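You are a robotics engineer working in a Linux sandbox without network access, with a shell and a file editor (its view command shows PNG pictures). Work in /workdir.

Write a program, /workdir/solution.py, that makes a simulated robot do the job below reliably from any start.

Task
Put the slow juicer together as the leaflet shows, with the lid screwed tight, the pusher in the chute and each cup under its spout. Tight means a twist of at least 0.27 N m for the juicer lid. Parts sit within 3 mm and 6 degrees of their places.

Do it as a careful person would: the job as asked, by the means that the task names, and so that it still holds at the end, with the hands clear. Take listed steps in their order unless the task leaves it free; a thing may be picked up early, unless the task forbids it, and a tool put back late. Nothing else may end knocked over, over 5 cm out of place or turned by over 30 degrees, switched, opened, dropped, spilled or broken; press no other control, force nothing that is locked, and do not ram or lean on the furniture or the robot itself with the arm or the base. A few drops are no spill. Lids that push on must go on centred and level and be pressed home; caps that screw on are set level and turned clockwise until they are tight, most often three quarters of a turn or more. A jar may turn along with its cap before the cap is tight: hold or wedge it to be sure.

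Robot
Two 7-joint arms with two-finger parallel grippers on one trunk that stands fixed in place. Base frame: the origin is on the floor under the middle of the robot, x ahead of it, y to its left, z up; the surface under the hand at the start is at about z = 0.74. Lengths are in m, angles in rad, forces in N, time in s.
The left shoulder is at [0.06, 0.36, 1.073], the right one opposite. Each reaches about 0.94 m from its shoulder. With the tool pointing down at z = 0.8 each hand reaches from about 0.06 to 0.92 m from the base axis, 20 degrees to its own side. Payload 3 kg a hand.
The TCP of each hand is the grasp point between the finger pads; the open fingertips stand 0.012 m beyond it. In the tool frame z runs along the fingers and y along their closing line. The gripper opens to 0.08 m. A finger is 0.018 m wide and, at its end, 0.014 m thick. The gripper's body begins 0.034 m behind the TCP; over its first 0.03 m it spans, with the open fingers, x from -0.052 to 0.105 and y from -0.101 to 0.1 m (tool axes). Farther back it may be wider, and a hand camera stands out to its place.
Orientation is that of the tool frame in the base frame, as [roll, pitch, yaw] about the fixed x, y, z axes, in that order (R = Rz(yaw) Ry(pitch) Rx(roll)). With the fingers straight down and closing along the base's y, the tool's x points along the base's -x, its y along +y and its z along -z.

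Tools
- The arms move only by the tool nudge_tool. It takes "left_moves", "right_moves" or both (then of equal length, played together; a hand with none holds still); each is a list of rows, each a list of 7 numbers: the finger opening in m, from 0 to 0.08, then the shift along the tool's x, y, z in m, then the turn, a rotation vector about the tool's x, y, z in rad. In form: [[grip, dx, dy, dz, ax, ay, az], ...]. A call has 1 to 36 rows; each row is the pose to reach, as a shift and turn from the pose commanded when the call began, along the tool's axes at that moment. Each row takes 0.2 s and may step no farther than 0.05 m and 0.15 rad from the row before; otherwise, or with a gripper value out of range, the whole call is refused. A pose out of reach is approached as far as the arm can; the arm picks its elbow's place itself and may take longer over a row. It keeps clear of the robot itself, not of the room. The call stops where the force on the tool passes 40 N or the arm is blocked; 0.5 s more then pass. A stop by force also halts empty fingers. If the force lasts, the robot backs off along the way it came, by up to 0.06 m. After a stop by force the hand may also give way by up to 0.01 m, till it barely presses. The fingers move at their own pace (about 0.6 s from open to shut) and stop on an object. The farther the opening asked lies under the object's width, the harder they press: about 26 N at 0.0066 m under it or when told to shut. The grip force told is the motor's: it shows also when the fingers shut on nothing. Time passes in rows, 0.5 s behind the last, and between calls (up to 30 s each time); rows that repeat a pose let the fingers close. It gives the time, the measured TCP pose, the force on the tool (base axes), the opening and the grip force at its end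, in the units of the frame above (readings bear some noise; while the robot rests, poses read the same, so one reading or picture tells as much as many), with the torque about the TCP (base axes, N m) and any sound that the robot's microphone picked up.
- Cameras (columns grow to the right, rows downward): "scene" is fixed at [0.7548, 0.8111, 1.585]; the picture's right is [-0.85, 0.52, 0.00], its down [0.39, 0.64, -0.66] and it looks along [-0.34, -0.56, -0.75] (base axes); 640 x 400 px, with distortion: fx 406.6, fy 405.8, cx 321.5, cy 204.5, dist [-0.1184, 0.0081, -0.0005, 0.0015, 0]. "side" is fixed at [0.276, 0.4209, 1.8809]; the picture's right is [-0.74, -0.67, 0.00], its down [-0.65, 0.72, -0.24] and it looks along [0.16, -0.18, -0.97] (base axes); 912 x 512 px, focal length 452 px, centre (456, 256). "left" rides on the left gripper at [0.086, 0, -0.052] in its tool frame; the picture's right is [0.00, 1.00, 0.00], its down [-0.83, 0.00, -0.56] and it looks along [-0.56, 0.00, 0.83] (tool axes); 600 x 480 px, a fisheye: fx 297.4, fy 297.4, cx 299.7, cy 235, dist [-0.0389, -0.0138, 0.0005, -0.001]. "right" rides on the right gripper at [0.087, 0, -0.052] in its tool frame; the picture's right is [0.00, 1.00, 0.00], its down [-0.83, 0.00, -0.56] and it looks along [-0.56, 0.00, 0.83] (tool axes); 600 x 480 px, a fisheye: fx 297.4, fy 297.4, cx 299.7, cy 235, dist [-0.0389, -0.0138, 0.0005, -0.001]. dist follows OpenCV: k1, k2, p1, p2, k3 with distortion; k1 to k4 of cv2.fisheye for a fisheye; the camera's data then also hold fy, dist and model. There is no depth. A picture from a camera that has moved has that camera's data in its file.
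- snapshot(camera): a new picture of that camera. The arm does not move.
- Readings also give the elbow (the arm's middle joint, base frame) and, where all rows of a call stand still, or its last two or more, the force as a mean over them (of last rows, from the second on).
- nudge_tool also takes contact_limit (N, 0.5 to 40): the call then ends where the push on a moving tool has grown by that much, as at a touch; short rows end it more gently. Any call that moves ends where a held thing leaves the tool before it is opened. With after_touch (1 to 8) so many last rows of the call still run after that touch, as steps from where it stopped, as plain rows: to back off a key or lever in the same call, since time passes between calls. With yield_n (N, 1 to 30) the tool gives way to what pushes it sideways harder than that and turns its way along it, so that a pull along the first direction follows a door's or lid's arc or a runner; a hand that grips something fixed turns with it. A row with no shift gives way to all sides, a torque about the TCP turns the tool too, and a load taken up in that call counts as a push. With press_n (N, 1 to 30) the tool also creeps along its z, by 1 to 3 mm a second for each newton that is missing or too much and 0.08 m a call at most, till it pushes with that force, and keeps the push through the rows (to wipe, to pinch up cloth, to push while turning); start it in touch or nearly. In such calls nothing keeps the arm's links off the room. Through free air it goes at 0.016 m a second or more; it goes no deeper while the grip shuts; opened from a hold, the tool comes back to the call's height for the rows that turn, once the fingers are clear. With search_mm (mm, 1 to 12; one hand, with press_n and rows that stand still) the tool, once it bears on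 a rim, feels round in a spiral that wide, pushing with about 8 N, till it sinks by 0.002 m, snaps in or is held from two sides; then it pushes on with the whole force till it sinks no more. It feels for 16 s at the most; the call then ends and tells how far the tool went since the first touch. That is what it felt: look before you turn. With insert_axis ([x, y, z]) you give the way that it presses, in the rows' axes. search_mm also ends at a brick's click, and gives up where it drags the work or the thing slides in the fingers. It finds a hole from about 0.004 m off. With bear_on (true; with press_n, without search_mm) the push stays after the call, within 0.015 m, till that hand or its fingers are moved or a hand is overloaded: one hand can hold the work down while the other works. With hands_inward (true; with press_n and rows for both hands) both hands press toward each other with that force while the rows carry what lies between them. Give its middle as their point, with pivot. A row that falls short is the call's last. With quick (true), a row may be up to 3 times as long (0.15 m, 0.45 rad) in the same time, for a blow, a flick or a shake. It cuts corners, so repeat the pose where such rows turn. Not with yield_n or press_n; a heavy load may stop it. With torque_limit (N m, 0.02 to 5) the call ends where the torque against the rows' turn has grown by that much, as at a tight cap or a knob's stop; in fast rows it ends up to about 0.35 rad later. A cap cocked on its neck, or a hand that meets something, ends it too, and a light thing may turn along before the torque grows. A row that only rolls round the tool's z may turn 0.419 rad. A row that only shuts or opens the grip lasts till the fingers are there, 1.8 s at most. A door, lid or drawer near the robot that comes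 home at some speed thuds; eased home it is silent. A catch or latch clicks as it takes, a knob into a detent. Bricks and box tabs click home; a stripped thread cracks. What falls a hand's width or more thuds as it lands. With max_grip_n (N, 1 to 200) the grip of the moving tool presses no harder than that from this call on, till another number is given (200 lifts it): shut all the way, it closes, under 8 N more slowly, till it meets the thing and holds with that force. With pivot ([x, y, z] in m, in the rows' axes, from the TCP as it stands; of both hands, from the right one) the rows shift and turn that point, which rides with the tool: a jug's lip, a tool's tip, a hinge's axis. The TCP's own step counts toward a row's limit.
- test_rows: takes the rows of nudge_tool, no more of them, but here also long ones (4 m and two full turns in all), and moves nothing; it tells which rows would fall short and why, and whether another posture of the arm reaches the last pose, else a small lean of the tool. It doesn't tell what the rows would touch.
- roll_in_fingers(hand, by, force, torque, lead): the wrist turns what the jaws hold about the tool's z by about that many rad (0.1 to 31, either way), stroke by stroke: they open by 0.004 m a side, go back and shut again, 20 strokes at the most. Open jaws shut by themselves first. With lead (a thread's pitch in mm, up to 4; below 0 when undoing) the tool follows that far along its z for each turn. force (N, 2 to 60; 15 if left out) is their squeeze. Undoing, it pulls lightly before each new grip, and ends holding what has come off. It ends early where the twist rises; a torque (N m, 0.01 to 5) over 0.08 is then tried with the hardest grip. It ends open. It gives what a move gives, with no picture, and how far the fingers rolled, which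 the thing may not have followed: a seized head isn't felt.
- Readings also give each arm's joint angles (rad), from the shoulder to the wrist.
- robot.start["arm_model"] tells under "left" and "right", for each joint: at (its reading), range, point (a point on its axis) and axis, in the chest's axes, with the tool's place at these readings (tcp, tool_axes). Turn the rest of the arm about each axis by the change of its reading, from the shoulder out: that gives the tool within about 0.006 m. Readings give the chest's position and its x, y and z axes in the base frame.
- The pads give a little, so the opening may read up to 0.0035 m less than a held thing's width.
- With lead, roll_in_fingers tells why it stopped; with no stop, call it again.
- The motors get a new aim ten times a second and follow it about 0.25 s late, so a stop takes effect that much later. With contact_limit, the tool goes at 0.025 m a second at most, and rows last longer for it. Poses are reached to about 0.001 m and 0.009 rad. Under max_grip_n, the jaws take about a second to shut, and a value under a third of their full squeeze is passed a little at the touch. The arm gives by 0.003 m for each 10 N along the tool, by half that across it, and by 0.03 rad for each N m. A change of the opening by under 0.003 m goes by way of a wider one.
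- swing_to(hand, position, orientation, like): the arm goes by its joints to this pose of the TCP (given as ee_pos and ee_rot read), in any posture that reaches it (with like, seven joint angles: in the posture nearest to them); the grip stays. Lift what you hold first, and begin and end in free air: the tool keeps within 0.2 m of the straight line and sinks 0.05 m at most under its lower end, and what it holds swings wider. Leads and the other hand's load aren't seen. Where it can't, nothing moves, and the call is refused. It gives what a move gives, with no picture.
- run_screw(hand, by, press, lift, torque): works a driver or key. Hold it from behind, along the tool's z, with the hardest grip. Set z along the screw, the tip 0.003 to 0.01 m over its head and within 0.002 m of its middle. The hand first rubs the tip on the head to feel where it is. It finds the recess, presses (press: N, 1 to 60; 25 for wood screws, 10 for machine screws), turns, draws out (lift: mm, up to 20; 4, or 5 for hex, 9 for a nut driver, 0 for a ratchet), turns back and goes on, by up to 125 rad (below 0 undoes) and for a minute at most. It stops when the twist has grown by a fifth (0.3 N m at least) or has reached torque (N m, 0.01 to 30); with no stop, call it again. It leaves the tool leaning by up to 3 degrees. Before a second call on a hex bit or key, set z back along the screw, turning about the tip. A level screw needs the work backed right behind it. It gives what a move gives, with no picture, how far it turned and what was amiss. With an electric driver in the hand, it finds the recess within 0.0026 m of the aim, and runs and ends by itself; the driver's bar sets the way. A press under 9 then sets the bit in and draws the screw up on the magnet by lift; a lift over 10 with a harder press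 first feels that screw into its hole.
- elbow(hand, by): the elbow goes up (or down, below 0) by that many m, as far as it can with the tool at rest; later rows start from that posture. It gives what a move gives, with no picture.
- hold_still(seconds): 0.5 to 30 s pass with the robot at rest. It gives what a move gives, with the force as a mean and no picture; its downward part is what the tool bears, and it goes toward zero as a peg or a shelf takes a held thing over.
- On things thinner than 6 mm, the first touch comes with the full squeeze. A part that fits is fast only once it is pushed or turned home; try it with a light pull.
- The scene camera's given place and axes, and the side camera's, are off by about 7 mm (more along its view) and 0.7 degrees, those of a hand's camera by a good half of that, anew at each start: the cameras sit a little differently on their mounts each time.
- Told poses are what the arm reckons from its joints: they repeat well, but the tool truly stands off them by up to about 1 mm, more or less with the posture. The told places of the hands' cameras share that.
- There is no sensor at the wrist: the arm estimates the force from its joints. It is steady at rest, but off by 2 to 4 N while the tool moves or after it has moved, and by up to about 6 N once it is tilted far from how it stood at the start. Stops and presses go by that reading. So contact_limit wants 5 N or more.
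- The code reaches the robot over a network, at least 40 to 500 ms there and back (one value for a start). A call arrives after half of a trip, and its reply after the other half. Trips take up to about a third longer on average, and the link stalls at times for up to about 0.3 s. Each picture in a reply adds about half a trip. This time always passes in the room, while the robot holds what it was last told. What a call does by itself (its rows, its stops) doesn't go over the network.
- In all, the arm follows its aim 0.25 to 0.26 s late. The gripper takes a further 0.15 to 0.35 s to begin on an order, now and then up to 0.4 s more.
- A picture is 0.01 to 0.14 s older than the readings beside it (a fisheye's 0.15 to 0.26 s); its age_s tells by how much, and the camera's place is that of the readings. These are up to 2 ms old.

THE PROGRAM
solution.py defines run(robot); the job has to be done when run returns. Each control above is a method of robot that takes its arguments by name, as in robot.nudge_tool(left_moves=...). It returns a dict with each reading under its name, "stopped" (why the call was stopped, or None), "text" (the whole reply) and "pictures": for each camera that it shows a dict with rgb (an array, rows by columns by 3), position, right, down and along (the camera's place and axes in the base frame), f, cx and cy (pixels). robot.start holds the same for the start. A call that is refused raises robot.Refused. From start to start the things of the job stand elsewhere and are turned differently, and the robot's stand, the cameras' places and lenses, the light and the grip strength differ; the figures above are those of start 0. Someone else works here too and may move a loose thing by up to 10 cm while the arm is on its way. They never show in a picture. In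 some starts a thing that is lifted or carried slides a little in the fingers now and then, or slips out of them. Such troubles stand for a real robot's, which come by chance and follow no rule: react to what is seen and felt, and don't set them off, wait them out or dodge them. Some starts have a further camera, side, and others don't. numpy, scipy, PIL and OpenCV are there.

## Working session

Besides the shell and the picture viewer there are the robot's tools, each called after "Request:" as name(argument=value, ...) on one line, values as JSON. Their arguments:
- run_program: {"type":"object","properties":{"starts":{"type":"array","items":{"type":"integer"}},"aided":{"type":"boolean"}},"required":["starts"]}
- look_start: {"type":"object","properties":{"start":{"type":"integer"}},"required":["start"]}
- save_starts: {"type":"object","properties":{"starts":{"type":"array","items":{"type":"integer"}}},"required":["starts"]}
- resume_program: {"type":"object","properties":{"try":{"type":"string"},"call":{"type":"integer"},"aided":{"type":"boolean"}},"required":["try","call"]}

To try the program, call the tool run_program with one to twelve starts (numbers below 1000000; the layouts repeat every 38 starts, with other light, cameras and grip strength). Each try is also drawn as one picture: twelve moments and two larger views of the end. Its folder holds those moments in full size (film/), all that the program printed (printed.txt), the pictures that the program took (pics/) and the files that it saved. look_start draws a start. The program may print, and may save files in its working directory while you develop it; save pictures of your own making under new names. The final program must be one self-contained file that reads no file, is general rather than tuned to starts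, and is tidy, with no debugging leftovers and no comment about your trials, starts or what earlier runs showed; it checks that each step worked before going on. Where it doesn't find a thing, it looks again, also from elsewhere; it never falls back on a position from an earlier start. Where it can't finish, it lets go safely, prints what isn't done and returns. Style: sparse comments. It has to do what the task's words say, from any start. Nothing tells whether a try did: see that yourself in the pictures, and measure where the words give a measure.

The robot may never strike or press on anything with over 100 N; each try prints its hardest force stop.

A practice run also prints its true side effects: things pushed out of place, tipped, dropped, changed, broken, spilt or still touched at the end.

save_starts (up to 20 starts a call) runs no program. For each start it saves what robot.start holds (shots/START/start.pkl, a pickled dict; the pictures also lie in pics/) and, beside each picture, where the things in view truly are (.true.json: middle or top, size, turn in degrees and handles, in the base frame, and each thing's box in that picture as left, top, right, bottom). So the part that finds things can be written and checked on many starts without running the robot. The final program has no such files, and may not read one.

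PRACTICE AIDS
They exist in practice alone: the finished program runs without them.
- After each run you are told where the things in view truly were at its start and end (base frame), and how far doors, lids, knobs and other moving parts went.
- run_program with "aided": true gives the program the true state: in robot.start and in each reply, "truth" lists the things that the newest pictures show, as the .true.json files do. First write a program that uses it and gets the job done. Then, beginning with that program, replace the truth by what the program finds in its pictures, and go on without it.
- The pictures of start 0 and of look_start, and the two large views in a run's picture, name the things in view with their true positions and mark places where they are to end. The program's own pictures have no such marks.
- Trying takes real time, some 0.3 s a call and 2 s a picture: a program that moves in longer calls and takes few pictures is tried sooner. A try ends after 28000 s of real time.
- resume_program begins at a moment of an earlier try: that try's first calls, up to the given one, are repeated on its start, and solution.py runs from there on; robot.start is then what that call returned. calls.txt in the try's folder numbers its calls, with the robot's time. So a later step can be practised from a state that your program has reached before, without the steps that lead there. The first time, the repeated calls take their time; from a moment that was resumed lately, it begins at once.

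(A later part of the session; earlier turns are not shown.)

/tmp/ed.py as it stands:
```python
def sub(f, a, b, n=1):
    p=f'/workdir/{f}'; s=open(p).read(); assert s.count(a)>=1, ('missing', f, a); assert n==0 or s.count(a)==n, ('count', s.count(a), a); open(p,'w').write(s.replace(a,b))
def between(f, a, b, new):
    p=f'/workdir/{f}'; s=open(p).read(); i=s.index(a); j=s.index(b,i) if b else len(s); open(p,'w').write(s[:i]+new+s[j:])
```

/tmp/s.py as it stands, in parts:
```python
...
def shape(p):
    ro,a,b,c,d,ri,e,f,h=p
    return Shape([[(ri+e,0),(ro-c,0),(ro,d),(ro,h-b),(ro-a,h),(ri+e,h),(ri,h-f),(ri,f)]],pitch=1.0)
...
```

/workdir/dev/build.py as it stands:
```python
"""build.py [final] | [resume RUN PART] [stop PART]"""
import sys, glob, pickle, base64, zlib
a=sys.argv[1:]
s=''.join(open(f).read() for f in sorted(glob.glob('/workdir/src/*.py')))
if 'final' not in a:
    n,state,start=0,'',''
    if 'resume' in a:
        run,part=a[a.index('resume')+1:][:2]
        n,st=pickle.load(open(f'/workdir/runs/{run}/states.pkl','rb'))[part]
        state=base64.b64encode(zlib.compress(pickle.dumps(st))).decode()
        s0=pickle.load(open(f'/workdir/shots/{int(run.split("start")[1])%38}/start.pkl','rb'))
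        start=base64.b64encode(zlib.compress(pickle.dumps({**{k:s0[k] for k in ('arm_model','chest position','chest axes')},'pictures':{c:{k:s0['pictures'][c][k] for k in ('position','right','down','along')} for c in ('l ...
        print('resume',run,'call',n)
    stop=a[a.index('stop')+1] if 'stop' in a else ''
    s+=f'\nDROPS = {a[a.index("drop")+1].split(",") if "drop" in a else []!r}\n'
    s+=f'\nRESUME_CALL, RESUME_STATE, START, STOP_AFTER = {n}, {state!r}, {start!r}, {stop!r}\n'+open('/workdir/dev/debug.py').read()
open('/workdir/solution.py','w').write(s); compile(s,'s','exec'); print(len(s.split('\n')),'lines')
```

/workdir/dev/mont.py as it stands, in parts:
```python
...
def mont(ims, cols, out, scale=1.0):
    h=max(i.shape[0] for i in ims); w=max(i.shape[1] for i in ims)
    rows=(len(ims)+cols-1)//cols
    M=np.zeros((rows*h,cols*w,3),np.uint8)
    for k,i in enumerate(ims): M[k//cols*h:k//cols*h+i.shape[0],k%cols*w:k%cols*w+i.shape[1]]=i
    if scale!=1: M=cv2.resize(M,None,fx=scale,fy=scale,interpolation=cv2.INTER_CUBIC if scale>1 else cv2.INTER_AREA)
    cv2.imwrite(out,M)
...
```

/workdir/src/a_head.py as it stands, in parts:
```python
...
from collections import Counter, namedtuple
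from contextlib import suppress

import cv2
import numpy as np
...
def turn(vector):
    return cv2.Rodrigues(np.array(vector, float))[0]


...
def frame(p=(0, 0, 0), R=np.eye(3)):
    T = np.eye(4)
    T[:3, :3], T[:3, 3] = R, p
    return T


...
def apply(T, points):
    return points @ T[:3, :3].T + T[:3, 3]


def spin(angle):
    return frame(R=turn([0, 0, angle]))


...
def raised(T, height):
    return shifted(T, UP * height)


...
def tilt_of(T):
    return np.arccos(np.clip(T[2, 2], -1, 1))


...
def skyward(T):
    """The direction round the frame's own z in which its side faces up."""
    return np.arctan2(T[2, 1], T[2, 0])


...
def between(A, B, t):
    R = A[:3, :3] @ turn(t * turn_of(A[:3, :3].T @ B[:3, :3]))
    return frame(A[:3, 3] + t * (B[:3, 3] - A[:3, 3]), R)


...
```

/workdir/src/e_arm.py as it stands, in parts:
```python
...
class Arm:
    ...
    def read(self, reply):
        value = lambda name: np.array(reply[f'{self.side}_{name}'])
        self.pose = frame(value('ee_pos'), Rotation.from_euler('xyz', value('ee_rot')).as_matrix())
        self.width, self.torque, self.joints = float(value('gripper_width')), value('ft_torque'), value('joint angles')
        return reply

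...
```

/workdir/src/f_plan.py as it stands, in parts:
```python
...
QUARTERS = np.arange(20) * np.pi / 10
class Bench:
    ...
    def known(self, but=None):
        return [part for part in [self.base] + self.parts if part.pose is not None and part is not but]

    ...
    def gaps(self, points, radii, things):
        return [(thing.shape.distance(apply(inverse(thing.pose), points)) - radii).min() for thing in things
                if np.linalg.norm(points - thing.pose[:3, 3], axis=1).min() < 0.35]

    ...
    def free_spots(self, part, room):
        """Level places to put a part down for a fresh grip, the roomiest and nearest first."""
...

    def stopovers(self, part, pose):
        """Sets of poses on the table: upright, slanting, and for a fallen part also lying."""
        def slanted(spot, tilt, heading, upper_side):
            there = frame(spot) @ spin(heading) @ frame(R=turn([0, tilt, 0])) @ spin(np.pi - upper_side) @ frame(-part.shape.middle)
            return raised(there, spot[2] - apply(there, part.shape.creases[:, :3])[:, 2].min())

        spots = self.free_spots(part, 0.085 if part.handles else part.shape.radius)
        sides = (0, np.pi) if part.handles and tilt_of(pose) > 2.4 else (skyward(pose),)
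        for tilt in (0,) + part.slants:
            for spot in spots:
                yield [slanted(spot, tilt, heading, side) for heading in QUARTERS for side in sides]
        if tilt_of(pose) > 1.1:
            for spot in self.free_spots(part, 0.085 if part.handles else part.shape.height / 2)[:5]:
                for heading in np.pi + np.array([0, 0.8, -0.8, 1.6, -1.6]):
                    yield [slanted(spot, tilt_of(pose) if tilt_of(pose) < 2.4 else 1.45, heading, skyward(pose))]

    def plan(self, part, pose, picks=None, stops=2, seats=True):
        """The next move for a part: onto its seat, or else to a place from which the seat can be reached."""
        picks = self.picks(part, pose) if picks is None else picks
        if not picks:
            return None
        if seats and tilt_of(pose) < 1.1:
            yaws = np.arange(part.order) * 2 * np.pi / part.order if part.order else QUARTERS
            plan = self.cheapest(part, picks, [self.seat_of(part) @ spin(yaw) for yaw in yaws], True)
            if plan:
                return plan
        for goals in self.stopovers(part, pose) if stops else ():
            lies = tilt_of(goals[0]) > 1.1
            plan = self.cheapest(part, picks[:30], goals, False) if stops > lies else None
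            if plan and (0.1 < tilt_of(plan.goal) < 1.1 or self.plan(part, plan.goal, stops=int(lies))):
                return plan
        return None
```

```bash
cd /workdir && cat > /tmp/e1.py <<'EOF'
exec(open('/tmp/ed.py').read())
between('src/f_plan.py', '    def stopovers(self', '    def plan(', '''    def stopovers(self, part, pose):
        """Sets of poses on the table: upright, slanting, and for a fallen part also lying."""
        def slanted(spot, tilt, headings, upper_sides):
            goals = []
            for heading, side in product(headings, upper_sides):
                there = frame(spot) @ spin(heading) @ frame(R=turn([0, tilt, 0])) @ spin(np.pi - side) @ frame(-part.shape.middle)
                there = raised(there, spot[2] - apply(there, points)[:, 2].min())
                if min(self.gaps(apply(there, points), 0.0, self.known(part) + self.leaflets), default=1) > 0.012:
                    goals.append(there)
            return goals

        points, spots = part.shape.creases[:, :3], self.free_spots(part, part.shape.radius)
        inverted = tilt_of(pose) > 2.4
        for tilt, spot in product((0,) + part.slants, spots):
            yield slanted(spot, tilt, QUARTERS, (0, np.pi) if inverted and part.handles else [skyward(pose)])
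        for spot in self.free_spots(part, max(part.shape.radius, part.shape.height / 2)) if tilt_of(pose) > 1.1 else ():
            for heading in np.pi + np.array([0, 0.8, -0.8, 1.6, -1.6]):
                yield slanted(spot, 1.45 if inverted else tilt_of(pose), [heading], QUARTERS if inverted else [skyward(pose)])

''')
sub('src/f_plan.py', "        for goals in self.stopovers(part, pose) if stops else ():", "        for goals in filter(None, self.stopovers(part, pose)) if stops else ():")
sub('src/a_head.py', "from contextlib import suppress\n", "from contextlib import suppress\nfrom itertools import product\n")
EOF
python3 /tmp/e1.py && cd dev && (python3 t_fall.py 1 14 bowl sieve > /tmp/a.txt 2>&1 & python3 t_fall.py 2 10 cage bowl 'pulp cup' > /tmp/b.txt 2>&1; wait; cat /tmp/a.txt /tmp/b.txt)
```

```text
bowl uS uS uS uS uS[18s] uS uS uS uS uS uS uS uS uS
sieve uS uS luS[13s] X(10 -148,-103 t180 h150)[22s] luS uS X(4 -141,82 t180 h118)[27s] uS luS[12s] luS[13s] luS uS luS[12s] luS[13s]
245s
cage luS[15s] luS uS luS luS[16s] luS[13s] luS uS uS uS
bowl uS uS uS uS uS uS uS uS luS[13s] uS
pulp cup luS[26s] luS[17s] uS luS luS uS luS uS uS luS
235s
```

```bash
cd /workdir && python3 dev/build.py drop all
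```

```text
1594 lines
```

Request:
run_program(starts=[13,10,2,7], aided=true)

```text
start 13: the program ran to its end; ended at 648 s after 393 calls; force stops 0; side effects: none; picture: runs/017_start13/film.png
truly, at the start (base frame, m): juice cup middle [0.351, -0.26, 0.79], turned 92.0 degrees; pulp cup middle [0.677, -0.374, 0.779], turned 170.0 degrees; juicer bowl middle [0.62, 0.291, 0.777], turned 38.0 degrees; shaft seal middle [0.329, -0.349, 0.754], turned 145.0 degrees; wiper cage middle [0.364, 0.323, 0.782], turned 114.0 degrees; sieve basket middle [0.37, 0.093, 0.778], turned -80.0 degrees; auger middle [0.414, -0.503, 0.793], turned -137.0 degrees; pusher middle [0.301, -0.523, 0.774], turned 144.0 degrees; juicer lid middle [0.523, -0.295, 0.804], turned -16.0 degrees; juicer lid board middle [0.482, -0.378, 0.745], turned -94.0 degrees; slow juicer base middle [0.515, -0.05, 0.808], turned -90.0 degrees; bearing block middle [0.795, 0.227, 1.419], turned -90.0 degrees; bearing block middle [0.837, 0.227, 1.419], turned -90.0 degrees; juicer basket board middle [0.504, 0.252, 0.745], turned -92.0 degrees; crank middle [0.851, 0.157, 1.458], turned -90.0 degrees; slow juicer leaflet middle [0.835, -0.052, 0.873], turned -92.0 degrees
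truly, at the end (base frame, m): juice cup middle [0.515, 0.043, 0.787], turned 130.0 degrees; pulp cup middle [0.515, -0.142, 0.787], turned -113.0 degrees; juicer bowl middle [0.514, -0.05, 0.871], turned -90.0 degrees; shaft seal middle [0.489, -0.076, 0.864], turned 148.0 degrees; wiper cage middle [0.364, 0.323, 0.782], turned 114.0 degrees; sieve basket middle [0.37, 0.093, 0.778], turned -80.0 degrees; auger middle [0.414, -0.503, 0.793], turned -137.0 degrees; pusher middle [0.301, -0.523, 0.774], turned 144.0 degrees; juicer lid middle [0.523, -0.295, 0.804], turned -16.0 degrees
juice cup: the juice cup slipped out of the fingers
bowl: the bowl slipped out of the fingers
seal: the seal slipped out of the fingers
seal: the seal was not found
Stopped: the seal could not be put in its place. Not done: seal, cage, sieve, auger, lid, pusher

start 10: the program ran to its end; ended at 342 s after 190 calls; force stops 0; side effects: none; picture: runs/017_start10/film.png
truly, at the start (base frame, m): juice cup middle [0.624, -0.358, 0.779], turned 10.0 degrees; pulp cup middle [0.296, -0.211, 0.79], turned 111.0 degrees; juicer bowl middle [0.494, 0.399, 0.777], turned 94.0 degrees; shaft seal middle [0.28, -0.29, 0.751], turned 56.0 degrees; wiper cage middle [0.338, 0.421, 0.782], turned -166.0 degrees; sieve basket middle [0.271, -0.076, 0.778], turned -118.0 degrees; auger middle [0.485, -0.462, 0.782], turned -61.0 degrees; pusher middle [0.347, -0.459, 0.774], turned -152.0 degrees; juicer lid middle [0.423, -0.253, 0.804], turned -105.0 degrees; bearing block middle [0.745, 0.277, 1.419], turned -90.0 degrees; juicer lid board middle [0.44, -0.292, 0.745], turned -90.0 degrees; bearing block middle [0.787, 0.277, 1.419], turned -90.0 degrees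; crank middle [0.801, 0.206, 1.458], turned -90.0 degrees; bearing block middle [0.829, 0.277, 1.419], turned -90.0 degrees; slow juicer base middle [0.465, 0.0, 0.808], turned -90.0 degrees; mash pan middle [0.805, 0.373, 1.433], turned -90.0 degrees
truly, at the end (base frame, m): juice cup middle [0.471, -0.028, 0.891], turned 51.0 degrees; pulp cup middle [0.296, -0.211, 0.79], turned 111.0 degrees; juicer bowl middle [0.494, 0.399, 0.777], turned 94.0 degrees; shaft seal middle [0.28, -0.29, 0.751], turned 56.0 degrees; wiper cage middle [0.338, 0.421, 0.782], turned -166.0 degrees; sieve basket middle [0.271, -0.076, 0.778], turned -118.0 degrees; auger middle [0.485, -0.462, 0.782], turned -61.0 degrees; pusher middle [0.347, -0.459, 0.774], turned -152.0 degrees; juicer lid middle [0.423, -0.253, 0.804], turned -105.0 degrees
juice cup: the juice cup has moved
juice cup: the juice cup slipped out of the fingers
juice cup: the juice cup was not found
Stopped: the juice cup could not be put in its place. Not done: juice cup, pulp cup, bowl, seal, cage, sieve, auger, lid, pusher

start 2: the program ran to its end; ended at 760 s after 458 calls; force stops 0; side effects: none; picture: runs/017_start2/film.png
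truly, at the start (base frame, m): juice cup middle [0.431, -0.127, 0.779], turned 161.0 degrees; pulp cup middle [0.431, -0.44, 0.79], turned -108.0 degrees; juicer bowl middle [0.657, 0.268, 0.777], turned 17.0 degrees; shaft seal middle [0.77, -0.415, 0.745], turned -43.0 degrees; wiper cage middle [0.428, 0.271, 0.782], turned 55.0 degrees; sieve basket middle [0.46, 0.099, 0.789], turned -40.0 degrees; auger middle [0.701, -0.623, 0.768], turned -170.0 degrees; pusher middle [0.57, -0.458, 0.785], turned -147.0 degrees; juicer lid middle [0.658, -0.329, 0.804], turned -69.0 degrees; juicer lid board middle [0.557, -0.415, 0.745], turned -86.0 degrees; juicer basket board middle [0.552, 0.189, 0.745], turned -91.0 degrees; slow juicer base middle [0.615, -0.1, 0.808], turned -90.0 degrees; slow juicer leaflet middle [0.882, -0.074, 0.873], turned -82.0 degrees
truly, at the end (base frame, m): juice cup middle [0.615, -0.007, 0.787], turned -168.0 degrees; pulp cup middle [0.616, -0.192, 0.787], turned -61.0 degrees; juicer bowl middle [0.616, -0.1, 0.871], turned -90.0 degrees; shaft seal middle [0.615, -0.099, 0.854], turned 41.0 degrees; wiper cage middle [0.617, -0.1, 0.88], turned 0.0 degrees; sieve basket middle [0.541, 0.028, 0.784], turned -40.0 degrees; auger middle [0.701, -0.623, 0.768], turned -170.0 degrees; pusher middle [0.57, -0.458, 0.785], turned -147.0 degrees; juicer lid middle [0.466, -0.021, 0.793], turned -22.0 degrees
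bowl: the bowl slipped out of the fingers
seal: the seal slipped out of the fingers
seal: the seal was hemmed in
cage: the cage slipped out of the fingers
sieve: the sieve slipped out of the fingers
sieve: the sieve was not found
Stopped: the sieve could not be put in its place. Not done: sieve, auger, lid, pusher

start 7: the program ran to its end; ended at 1153 s after 567 calls; force stops 0; side effects: juicer sieve is still touched; picture: runs/017_start7/film.png
truly, at the start (base frame, m): juice cup middle [0.315, -0.173, 0.779], turned -179.0 degrees; pulp cup middle [0.285, -0.29, 0.779], turned -165.0 degrees; juicer bowl middle [0.476, 0.124, 0.777], turned -174.0 degrees; shaft seal middle [0.609, -0.456, 0.756], turned -23.0 degrees; wiper cage middle [0.39, 0.313, 0.782], turned 30.0 degrees; sieve basket middle [0.265, 0.046, 0.778], turned 138.0 degrees; auger middle [0.593, -0.175, 0.782], turned -1.0 degrees; pusher middle [0.449, -0.581, 0.774], turned 178.0 degrees; juicer lid middle [0.498, -0.338, 0.804], turned -116.0 degrees; slow juicer base middle [0.465, -0.1, 0.808], turned -90.0 degrees; juicer lid board middle [0.466, -0.392, 0.745], turned -89.0 degrees; bearing block middle [0.745, 0.177, 1.419], turned -90.0 degrees; juicer basket board middle [0.429, 0.2, 0.745], turned -99.0 degrees; slow juicer leaflet middle [0.783, -0.078, 0.873], turned -97.0 degrees; bearing block middle [0.787, 0.177, 1.419], turned -90.0 degrees; mash pan middle [0.805, 0.273, 1.433], turned -90.0 degrees
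truly, at the end (base frame, m): juice cup middle [0.466, -0.009, 0.787], turned -116.0 degrees; pulp cup middle [0.465, -0.192, 0.787], turned 54.0 degrees; juicer bowl middle [0.465, -0.101, 0.871], turned -90.0 degrees; shaft seal middle [0.423, -0.213, 0.755], turned -34.0 degrees; wiper cage middle [0.465, -0.102, 0.88], turned -180.0 degrees; sieve basket middle [0.193, -0.142, 0.755], turned 133.0 degrees; auger middle [0.593, -0.175, 0.782], turned -1.0 degrees; pusher middle [0.449, -0.581, 0.774], turned 178.0 degrees; juicer lid middle [0.498, -0.338, 0.804], turned -116.0 degrees
juice cup: the juice cup slipped out of the fingers
bowl: the bowl slipped out of the fingers
seal: the seal slipped out of the fingers
seal: the seal was hemmed in
seal: the seal was hemmed in
seal: the seal was hemmed in
seal: the seal was hemmed in
seal: the seal was hemmed in
seal: the seal was hemmed in
cage: the cage slipped out of the fingers
sieve: the sieve slipped out of the fingers
sieve: the sieve was not found
Stopped: the sieve could not be put in its place. Not done: sieve, auger, lid, pusher
```

```bash
cd /workdir; cat > dev/lg.sh <<'EOF'
#!/bin/bash
# lg.sh RUN FROM N
sed -n "/$2/,\$p" /workdir/runs/$1/log.txt | grep -v "target\|pressed True\|gauge\|'press_n\|contact_limit': [68]\|  seen\| took" | sed 's/t0.0 //g; s/  */ /g' | cut -c1-170 | head -${3:-30}
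EOF
chmod +x dev/lg.sh; for s in 13 10 2 7; do echo "--- $s"; dev/lg.sh 017_start$s DROP 48; done
```

```text
--- 13
 66 100 DROP juice cup p[498.2 59.2 96.3] y50
 67 105 . heard: thud
 68 107 TROUBLE in carry the juice cup slipped out of the fingers sup 0.72
 75 115 refresh juice cup True p[492.7 46.3 11.2] y-6 | err[ 1. 0. -1.] true t0 y139.0
 75 115 plan ('1.1', 'left', 'p[493. 46. 81.] lean0 y-81', 'seat', 'p[516. 43. 78.] lean0 y-90')
 92 138 sits True p[516.2 43.4 8. ] t0.2 y-17 | err[1. 0. 0.] true t0 y130.0 off seat [0.3 0.1 0. ] s0 0.85 max 0.85 k0
 92 138 ===== pulp cup
100 153 refresh pulp cup True p[ 678.3 -373.9 -0.6] y-6 | err[ 1. 0. -1.] true t0 y170.0
100 153 plan ('0.8', 'right', 'p[ 678. -374. 69.] lean0 y12', 'seat', 'p[ 516. -143. 78.] lean0 y90')
118 177 sits True p[ 516.6 -143.7 8.6] t0.6 y72 | err[ 1. -1. 1.] true t0 y-113.0 off seat [ 0.4 -1.2 0.7] s0 0.79 max 0.80 k0
118 177 ===== bowl
127 194 refresh bowl True p[621.4 291.4 10.4] y38 | err[ 1. 0. -1.] true t0 y38.0
127 194 plan ('1.5', 'left', 'p[623. 243. 58.] lean0 y2', 'seat', 'p[477. -21. 153.] lean0 y-126')
134 205 DROP bowl p[503.8 61.9 142.3] t0.1 y-61
136 212 TROUBLE in carry the bowl slipped out of the fingers sup 0.66
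143 221 refresh bowl False p[506.1 35.1 0. ] y0 | err[-80. -94. -35.] true t90 y-27.0
198 306 refresh bowl True p[575.7 106.9 59.6] t89.6 y8 | err[ 2. 1. -1.] true t90 y-27.0
198 306 ===== juice cup
204 316 refresh juice cup True p[515.9 43.2 7.8] t0.1 y-92 | err[ 1. 0. -0.] true t0 y130.0
204 316 ===== bowl
210 325 refresh bowl True p[575.5 106.9 59.7] t89.6 y8 | err[ 2. 1. -1.] true t90 y-27.0
210 325 plan ('0.9', 'left', 'p[556. 174. 60.] lean41 y-118', 'RELAY p[346.3 -49.3 0. ] y54', 'p[300. -64. 51.] lean48 y-72')
221 352 put_down
237 383 refresh bowl True p[346.7 -49.3 -0.3] y54 | err[ 1. -0. -0.] true t0 y54.0
237 383 plan ('1.8', 'right', 'p[318. -88. 48.] lean0 y144', 'seat', 'p[516. -1. 153.] lean0 y0')
255 413 sits True p[515.9 -49.7 104.6] t0.3 y-90 | err[ 2. 0. -0.] true t0 y-90.0 off seat [ 0.2 0.4 -0.7] s0 0.54 max 0.54 k0
255 413 ===== seal
262 427 refresh seal True p[ 334. -349.3 8.8] t47.4 y-12 | err[ 1. -0. -2.] true t47 y145.0
262 427 plan ('12.2', 'left', 'p[ 322. -348. 20.] lean4 y-4', 'RELAY p[345.7 -90.1 0. ] y-98', 'p[346. -90. 16.] lean52 y-90')
275 458 put_down
286 482 . elbow [ 0.42 -0.23 0.51 2.83 0.22 0.53 0.98] z159.0 F [1.6, -0.2, -0.8] T [0.09, 0.15, -0.12] w 0.08 
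291 488 refresh seal True p[345.9 -90.4 -0.3] y-97 | err[ 1. -0. -0.] true t0 y68.0
291 488 plan ('4.2', 'right', 'p[346. -90. 14.] lean0 y29', 'seat', 'p[516. -50. 123.] lean0 y72')
298 502 DROP seal p[507.6 -56.7 185. ] y-57
300 507 TROUBLE in carry the seal slipped out of the fingers sup 0.84
307 517 refresh seal True p[487.3 -79.4 121.7] t67.4 y-12 | err[ 1. 0. -0.] true t113 y148.0
313 527 refresh seal False p[487.3 -79.4 121.7] t67.4 y-12 | err[ 1. 0. -0.] true t113 y148.0
388 636 TROUBLE in inspect the seal was not found sup 0.25
393 648 END real 826 cpu 63
--- 10
 84 144 DROP juice cup p[481.4 1.4 161. ] y39
 86 151 TROUBLE in carry the juice cup slipped out of the fingers sup 0.75
 97 173 refresh juice cup True p[500.9 43.5 0.9] t101.2 y4 | err[ 34. 110. -158.] true t39 y51.0
104 189 refresh juice cup False p[500.9 43.5 0.9] t101.2 y4 | err[ 34. 110. -158.] true t39 y51.0
186 333 refresh juice cup False p[159.2 472.7 78.5] t95.0 y24 | err[-273. 500. -76.] true t39 y51.0
186 333 TROUBLE in inspect the juice cup was not found sup 0.22
190 342 END real 459 cpu 32
--- 2
123 183 DROP bowl p[588.9 58.5 113.1] t0.1 y-41
124 187 . heard: thud
125 189 TROUBLE in carry the bowl slipped out of the fingers sup 0.63
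132 197 refresh bowl True p[585.9 76.7 10.9] y-39 | err[ 2. -0. -0.] true t0 y-39.0
138 206 refresh bowl True p[585.9 77.1 11.2] y-39 | err[2. 0. 0.] true t0 y-39.0
138 206 ===== juice cup
147 225 refresh juice cup True p[616.3 -8. 6.1] t0.8 y-88 | err[ 2. -0. -2.] true t0 y-167.0
147 225 ===== bowl
156 245 refresh bowl True p[585.7 76.9 10.9] y-39 | err[ 2. -0. -0.] true t0 y-39.0
156 245 plan ('1.6', 'left', 'p[616. 115. 59.] lean0 y-39', 'seat', 'p[ 665. -100. 153.] lean0 y-90')
177 274 sits True p[617.7 -99.9 105. ] t0.2 y-90 | err[ 2. 0. -0.] true t0 y-90.0 off seat [ 0. -0.3 -0.4] s0 0.66 max 0.66 k0
177 274 ===== seal
186 291 refresh seal True p[ 771.6 -415.3 -0.1] y-1 | err[ 2. -0. -0.] true t0 y-43.0
186 291 plan ('4.2', 'right', 'p[ 772. -415. 14.] lean0 y179', 'seat', 'p[ 618. -100. 123.] lean0 y72')
194 306 DROP seal p[ 584.3 -252.6 105.7] t0.1 y-69
196 313 TROUBLE in carry the seal slipped out of the fingers sup 0.81
203 324 refresh seal True p[ 583.7 -283.4 9.9] t47.5 y17 | err[ 2. -1. -1.] true t133 y131.0
209 332 refresh seal True p[ 583.8 -283.1 10.5] t47.1 y17 | err[ 2. -0. -0.] true t133 y131.0
209 332 ===== pulp cup
215 341 refresh pulp cup True p[ 616.7 -192.5 8.1] t0.3 y-91 | err[ 1. -0. 0.] true t0 y-61.0
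215 341 ===== seal
221 352 refresh seal True p[ 583.8 -283.1 10.3] t47.1 y17 | err[ 2. -0. -0.] true t133 y131.0
221 352 plan None
221 352 make_room
221 352 plan ('8.7', 'right', 'p[ 583. -271. 22.] lean4 y93', 'RELAY p[ 445.7 -121.4 6.5] t25.8 y-4', 'p[ 448. -115. 21.] lean26 y72')
228 366 refresh lid True p[ 659.2 -329.7 10.7] y-20 | err[ 1. -1. -0.] true t0 y-69.0
228 366 plan ('-0.1', 'right', 'p[ 659. -330. 105.] lean0 y70', 'RELAY p[466.4 -19.4 0. ] y26', 'p[466. -19. 94.] lean0 y116')
239 384 put_down
243 391 TROUBLE in take the seal was hemmed in sup 0.11
249 402 refresh seal True p[ 584.1 -283.3 10.3] t47.5 y17 | err[ 2. -1. -0.] true t133 y131.0
249 402 plan ('9.2', 'right', 'p[ 583. -271. 21.] lean4 y94', 'RELAY p[604.3 141.3 17.5] t25.8 y-94', 'p[611. 139. 32.] lean26 y-18')
260 424 put_down
268 442 . elbow [-0.21 -0.67 -0.3 2.12 -0.19 1.66 -0.47] z539.3 F [-0.7, -0.2, 0.4] T [0.19, -0.15, -0.02] w 0.0601 
275 452 refresh seal True p[604. 142.7 11. ] y-91 | err[2. 1. 0.] true t180 y4.0
275 452 plan ('4.3', 'left', 'p[604. 143. 25.] lean0 y-127', 'seat', 'p[616. -99. 123.] lean0 y-90')
294 481 sits True p[616.7 -98.7 109. ] t0.2 y-54 | err[ 2. 0. -0.] true t180 y41.0 off seat [-0. 1. -0.5] s0 0.75 max 0.76 k0
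294 481 ===== cage
300 491 refresh cage True p[430. 271.3 10.8] y145 | err[ 2. 0. -0.] true t0 y55.0
300 491 plan ('-0.1', 'left', 'p[455. 307. 75.] lean0 y-35', 'seat', 'p[ 660. -100. 174.] lean0 y-90')
307 503 DROP cage p[621.5 32.6 149.8] t0.2 y108
309 510 TROUBLE in carry the cage slipped out of the fingers sup 0.76
316 518 refresh cage True p[617.5 81.6 10.6] y26 | err[ 2. 1. -0.] true t0 y26.0
322 527 refresh cage True p[618. 81.5 10. ] y26 | err[ 2. 0. -1.] true t0 y26.0
322 527 ===== juice cup
332 546 refresh juice cup True p[614.2 -7.8 8.9] t2.0 y-92 | err[ 0. -1. 1.] true t0 y-168.0
332 546 ===== cage
341 569 refresh cage True p[617.6 81.4 10.7] y26 | err[ 2. 0. -0.] true t0 y26.0
341 569 plan ('-0.0', 'left', 'p[661. 88. 75.] lean0 y-82', 'seat', 'p[ 658. -114. 174.] lean0 y-108')
--- 7
 69 126 DROP juice cup p[464.8 29.9 77. ] y36
 71 132 TROUBLE in carry the juice cup slipped out of the fingers sup 0.73
 81 153 refresh juice cup True p[462.4 30.9 10.5] t20.8 y25 | err[-1. 2. -0.] true t21 y-144.0
 90 171 refresh juice cup True p[461.6 29.5 10.2] t21.2 y-18 | err[-2. 1. -0.] true t21 y-144.0
 90 171 plan ('0.9', 'left', 'p[454. 54. 76.] lean21 y-110', 'seat', 'p[465. -5. 78.] lean0 y-89')
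107 200 sits True p[463.2 -6.5 8.4] t0.2 y1 | err[-2. 1. 0.] true t0 y-119.0 off seat [-0.8 0.5 0.4] s0 0.84 max 0.84 k0
107 200 ===== pulp cup
118 223 refresh pulp cup True p[ 284.6 -288.1 -0.1] y-9 | err[-0. 2. -0.] true t0 y-165.0
118 223 plan ('3.2', 'left', 'p[ 285. -288. 70.] lean0 y-99', 'seat', 'p[ 464. -193. 78.] lean0 y108')
122 238 REFUSED swing_to it found no way there; nothing moved
123 239 . elbow [ 0.77 0.71 0.57 1.63 -0.45 0.94 -0.22] z154.6 F [0.9, 0.2, -1.5] T [-0.08, 0.17, 0.17] w 0.0798 
131 256 . elbow [ 0.64 0.84 0.41 1.49 -0.38 0.9 -3.22] z99.6 F [1.4, -0.3, 2.6] T [-0.03, 0.26, 0.09] w 0.054 
133 257 plan ('2.3', 'left', 'p[ 284. -286. 87.] lean1 y-98', 'seat', 'p[ 466. -196. 95.] lean1 y109')
146 273 sits True p[ 463.7 -191.6 8.6] y-162 | err[-1. 0. 1.] true t0 y54.0 off seat [ 0.3 -0.2 0.7] s0 0.80 max 0.80 k0
146 273 ===== bowl
155 291 refresh bowl True p[479.7 150.6 10.9] y-175 | err[-1. 1. -0.] true t0 y-175.0
155 291 plan ('1.5', 'left', 'p[521. 126. 59.] lean0 y-121', 'seat', 'p[492. -59. 153.] lean0 y-36')
162 308 DROP bowl p[400.6 12.2 131.3] y-125
164 314 TROUBLE in carry the bowl slipped out of the fingers sup 0.59
175 336 refresh bowl True p[391.8 23.4 8.2] t8.7 y-109 | err[-0. 2. -0.] true t8 y-109.0
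185 358 refresh bowl True p[390.9 22.3 8.2] t8.3 y-109 | err[-1. 1. -0.] true t8 y-109.0
185 358 ===== juice cup
194 378 refresh juice cup True p[464.7 -7.8 8.1] t0.2 y-91 | err[-1. 1. 0.] true t0 y-117.0
194 378 ===== bowl
203 401 refresh bowl True p[391. 22.3 8. ] t8.4 y-109 | err[-1. 1. -0.] true t8 y-109.0
203 401 plan ('1.9', 'left', 'p[413. 59. 61.] lean8 y-37', 'seat', 'p[479. -52. 153.] lean0 y-18')
213 419 plan ('1.9', 'left', 'p[416. 55. 64.] lean9 y-42', 'seat', 'p[483. -54. 156.] lean1 y-22')
223 434 sits True p[464.6 -99.8 104.9] t0.2 y-90 | err[-2. 0. -0.] true t0 y-90.0 off seat [ 0.9 -0.8 -0.5] s0 0.57 max 0.57 k0
223 434 ===== seal
232 451 refresh seal True p[ 609. -454.4 11. ] y-6 | err[ 0. 2. -0.] true t0 y-23.0
232 451 plan ('4.3', 'right', 'p[ 609. -454. 25.] lean0 y-6', 'seat', 'p[464. -99. 123.] lean0 y72')
239 464 DROP seal p[ 423.8 -226. 119.7] y50
240 468 . heard: thud
241 470 TROUBLE in carry the seal slipped out of the fingers sup 0.73
249 483 refresh seal True p[ 422. -211.6 19.8] t175.7 y-150 | err[-1. 2. -0.] true t173 y-34.0
249 483 refresh auger True p[ 601.7 -145.1 38.1] t106.7 y18 | err[ 37. 1. -16.] true t0 y-1.0
249 483 ===== pulp cup
255 494 refresh pulp cup True p[ 464.5 -190.8 7.9] t0.5 y-92 | err[-0. 2. -0.] true t0 y54.0
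255 494 refresh auger True p[ 532.6 -171.2 53.1] t91.5 y-31 | err[-18. 2. 10.] true t0 y-1.0
255 494 ===== seal
261 506 refresh seal True p[ 422.1 -211.6 10.8] y1 | err[-1. 1. 1.] true t173 y-34.0
261 506 refresh auger False p[ 532.6 -171.2 53.1] t91.5 y-31 | err[-18. 2. 10.] true t0 y-1.0
261 506 plan None
261 506 make_room
261 506 plan None
261 506 plan None
261 506 plan None
261 506 plan None
```

```bash
cd /workdir && for s in 2 7; do echo "--- $s"; dev/lg.sh 017_start$s "DROP sieve" 14; done; cd dev; grep -n "snapshot" ../runs/017_start2/calls.txt | tail -32 | awk '{print $1}' | tr '\n' ' '; echo; grep "snapshot" ../runs/017_start7/calls.txt | tail -32 | awk '{print $1}' | tr '\n' ' '; ls ../runs/017_start7/pics | wc -l;  ls ../runs/017_start7/pics | tail -3; ls ../runs/017_start7/film; python3 - <<'EOF'
from show import *
ims=[]
for r in ('13','10','2','7'):
    im=cv2.imread(f'/workdir/runs/017_start{r}/film.png'); ims.append(im[600:,:640])
mont(ims,2,'/workdir/v/a.png')
EOF
```

```text
--- 2
372 618 DROP sieve p[529.4 35.9 87.8] t0.1 y-16
374 623 TROUBLE in carry the sieve slipped out of the fingers sup 0.76
381 632 refresh sieve False p[546.2 18.9 0. ] y0 | err[ 5. -9. -6.] true t51 y-40.0
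410 678 refresh sieve False p[ 791.9 -180.8 19.1] t36.4 y-32 | err[ 273. -209. 6.] true t51 y-40.0
454 747 TROUBLE in inspect the sieve was not found sup 0.34
458 760 END real 1005 cpu 95
--- 7
467 965 DROP sieve p[ 418.8 -105.9 197. ] t0.1 y2
468 970 . heard: thud
469 972 TROUBLE in carry the sieve slipped out of the fingers sup 0.73
475 986 . elbow [ 0.27 -0.29 0.32 2.37 0.1 1.05 0.56] z331.7 F [-1.5, -0.3, -1.9] T [0.16, -0.11, 0.0] w 0.0802 
480 992 refresh sieve True p[467.8 -92.4 101. ] t10.0 y-91 | err[270. 45. 124.] true t131 y134.0
486 1007 refresh sieve False p[467.8 -92.4 101. ] t10.0 y-91 | err[270. 45. 124.] true t130 y134.0
562 1138 TROUBLE in inspect the sieve was not found sup 0.29
567 1153 END real 1506 cpu 162
338:338 341:341 344:344 352:352 354:354 356:356 359:359 362:362 365:365 368:368 378:378 381:381 385:385 388:388 391:391 397:397 400:400 404:404 407:407 410:410 415:415 418:418 421:421 426:426 429:429 432:432 437:437 440:440 443:443 448:448 451:451 454:454 
430 437 444 446 448 450 453 456 459 462 476 479 482 485 491 494 498 503 506 510 516 519 522 528 532 535 541 545 548 554 557 561 264
613_right.png
618_right.json
618_right.png
00_0s.png
01_36s.png
02_72s.png
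03_132s.png
04_190s.png
05_268s.png
06_377s.png
07_531s.png
08_744s.png
09_872s.png
10_1023s.png
11_1153s.png
```

View /workdir/v/a.png

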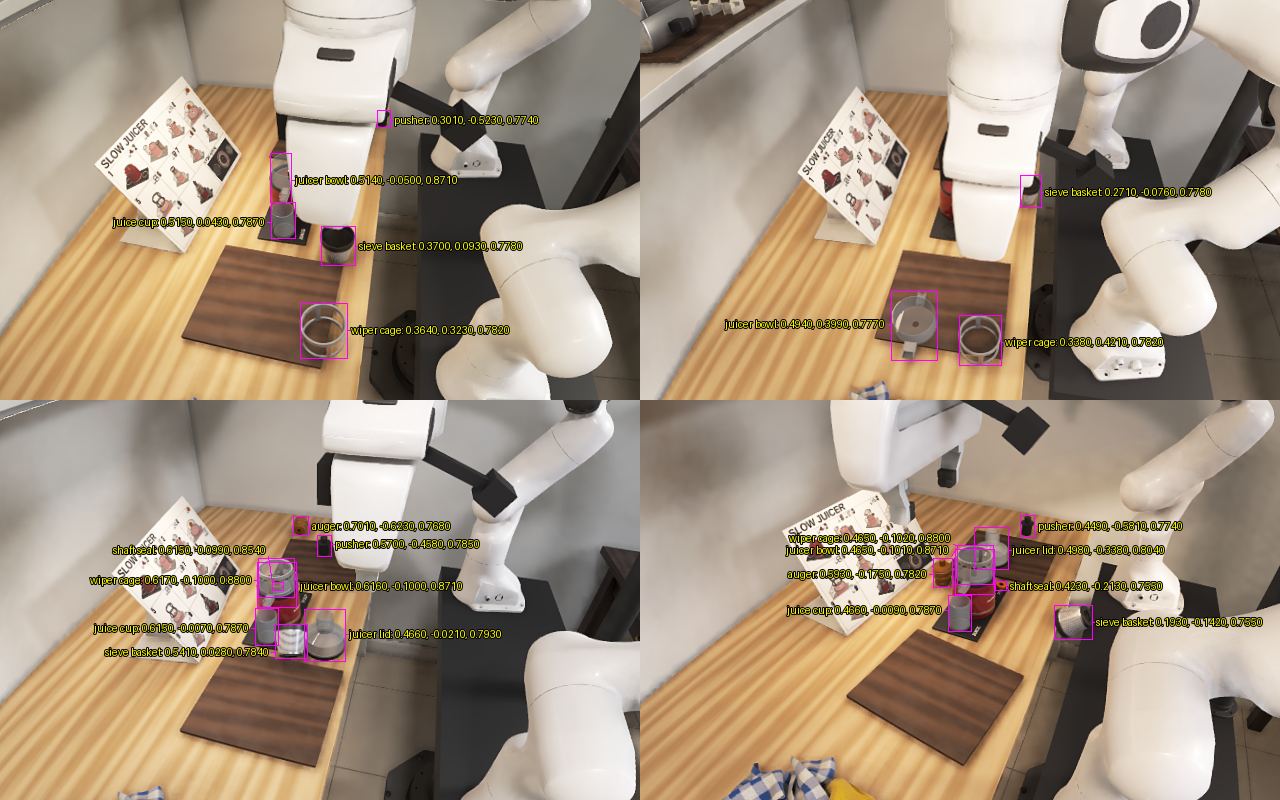

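```bash
cd /workdir/dev; grep -c "slipped" ../runs/0{0,1}[0-9]_*/printed.txt | grep -v ":0" | tr '\n' ' '; python3 - <<'EOF'
from show import *
import re
for run,ns in (('017_start2',(378,381,391)),('017_start10',(94,97,104)),('017_start13',(304,307,310,313))):
    L=open(f'/workdir/runs/{run}/calls.txt').read().split('\n'); print([l[:60] for l in L if 'snapshot' in l][-2:], len([l for l in L if 'snapshot' in l]), len(glob.glob(f'/workdir/runs/{run}/pics/*.png')))
EOF
head -12 ../runs/017_start2/calls.txt | cut -c1-150; sed -n 370,384p ../runs/017_start2/calls.txt | cut -c1-100;  sed -n 228,246p ../runs/017_start2/calls.txt | cut -c1-100
```

```text
../runs/012_start1/printed.txt:2 ../runs/012_start10/printed.txt:1 ../runs/013_start18/printed.txt:2 ../runs/013_start4/printed.txt:1 ../runs/013_start9/printed.txt:1 ../runs/014_start0/printed.txt:3 ../runs/014_start10/printed.txt:1 ../runs/014_start11/printed.txt:1 ../runs/014_start18/printed.txt:4 ../runs/015_start10/printed.txt:2 ../runs/015_start13/printed.txt:3 ../runs/015_start2/printed.txt:3 ../runs/015_start7/printed.txt:1 ../runs/017_start10/printed.txt:1 ../runs/017_start13/printed.txt:3 ../runs/017_start2/printed.txt:4 ../runs/017_start7/printed.txt:5 ['451 744.3 s snapshot', '454 747.3 s snapshot'] 117 121
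['183 327.8 s snapshot', '186 333.0 s snapshot'] 47 51
['384 631.1 s snapshot', '388 635.8 s snapshot'] 93 97
1 2.5 s nudge_tool
2 3.5 s nudge_tool
3 5.9 s nudge_tool
4 6.9 s nudge_tool
5 7.0 s snapshot
6 9.8 s nudge_tool
7 10.8 s nudge_tool
8 10.9 s snapshot
9 12.8 s nudge_tool
10 13.8 s nudge_tool
11 13.9 s snapshot
12 15.8 s nudge_tool
370 615.5 s nudge_tool
371 616.9 s nudge_tool
372 618.1 s nudge_tool
373 621.4 s nudge_tool
374 623.2 s nudge_tool
375 624.6 s nudge_tool
376 626.5 s nudge_tool
377 627.5 s nudge_tool
378 627.6 s snapshot
379 630.8 s nudge_tool
380 631.8 s nudge_tool
381 631.9 s snapshot
382 637.5 s nudge_tool
383 639.1 s swing_to
384 640.1 s nudge_tool
228 365.8 s snapshot
229 369.6 s nudge_tool
230 370.7 s nudge_tool
231 370.8 s snapshot
232 371.9 s nudge_tool
233 373.9 s nudge_tool
234 376.0 s nudge_tool
235 377.2 s nudge_tool
236 381.7 s nudge_tool
237 383.2 s swing_to
238 384.3 s nudge_tool
239 384.4 s snapshot
240 385.6 s nudge_tool
241 388.3 s nudge_tool
242 389.7 s nudge_tool
243 391.3 s nudge_tool
244 396.9 s nudge_tool
245 398.1 s nudge_tool
246 398.2 s snapshot
```

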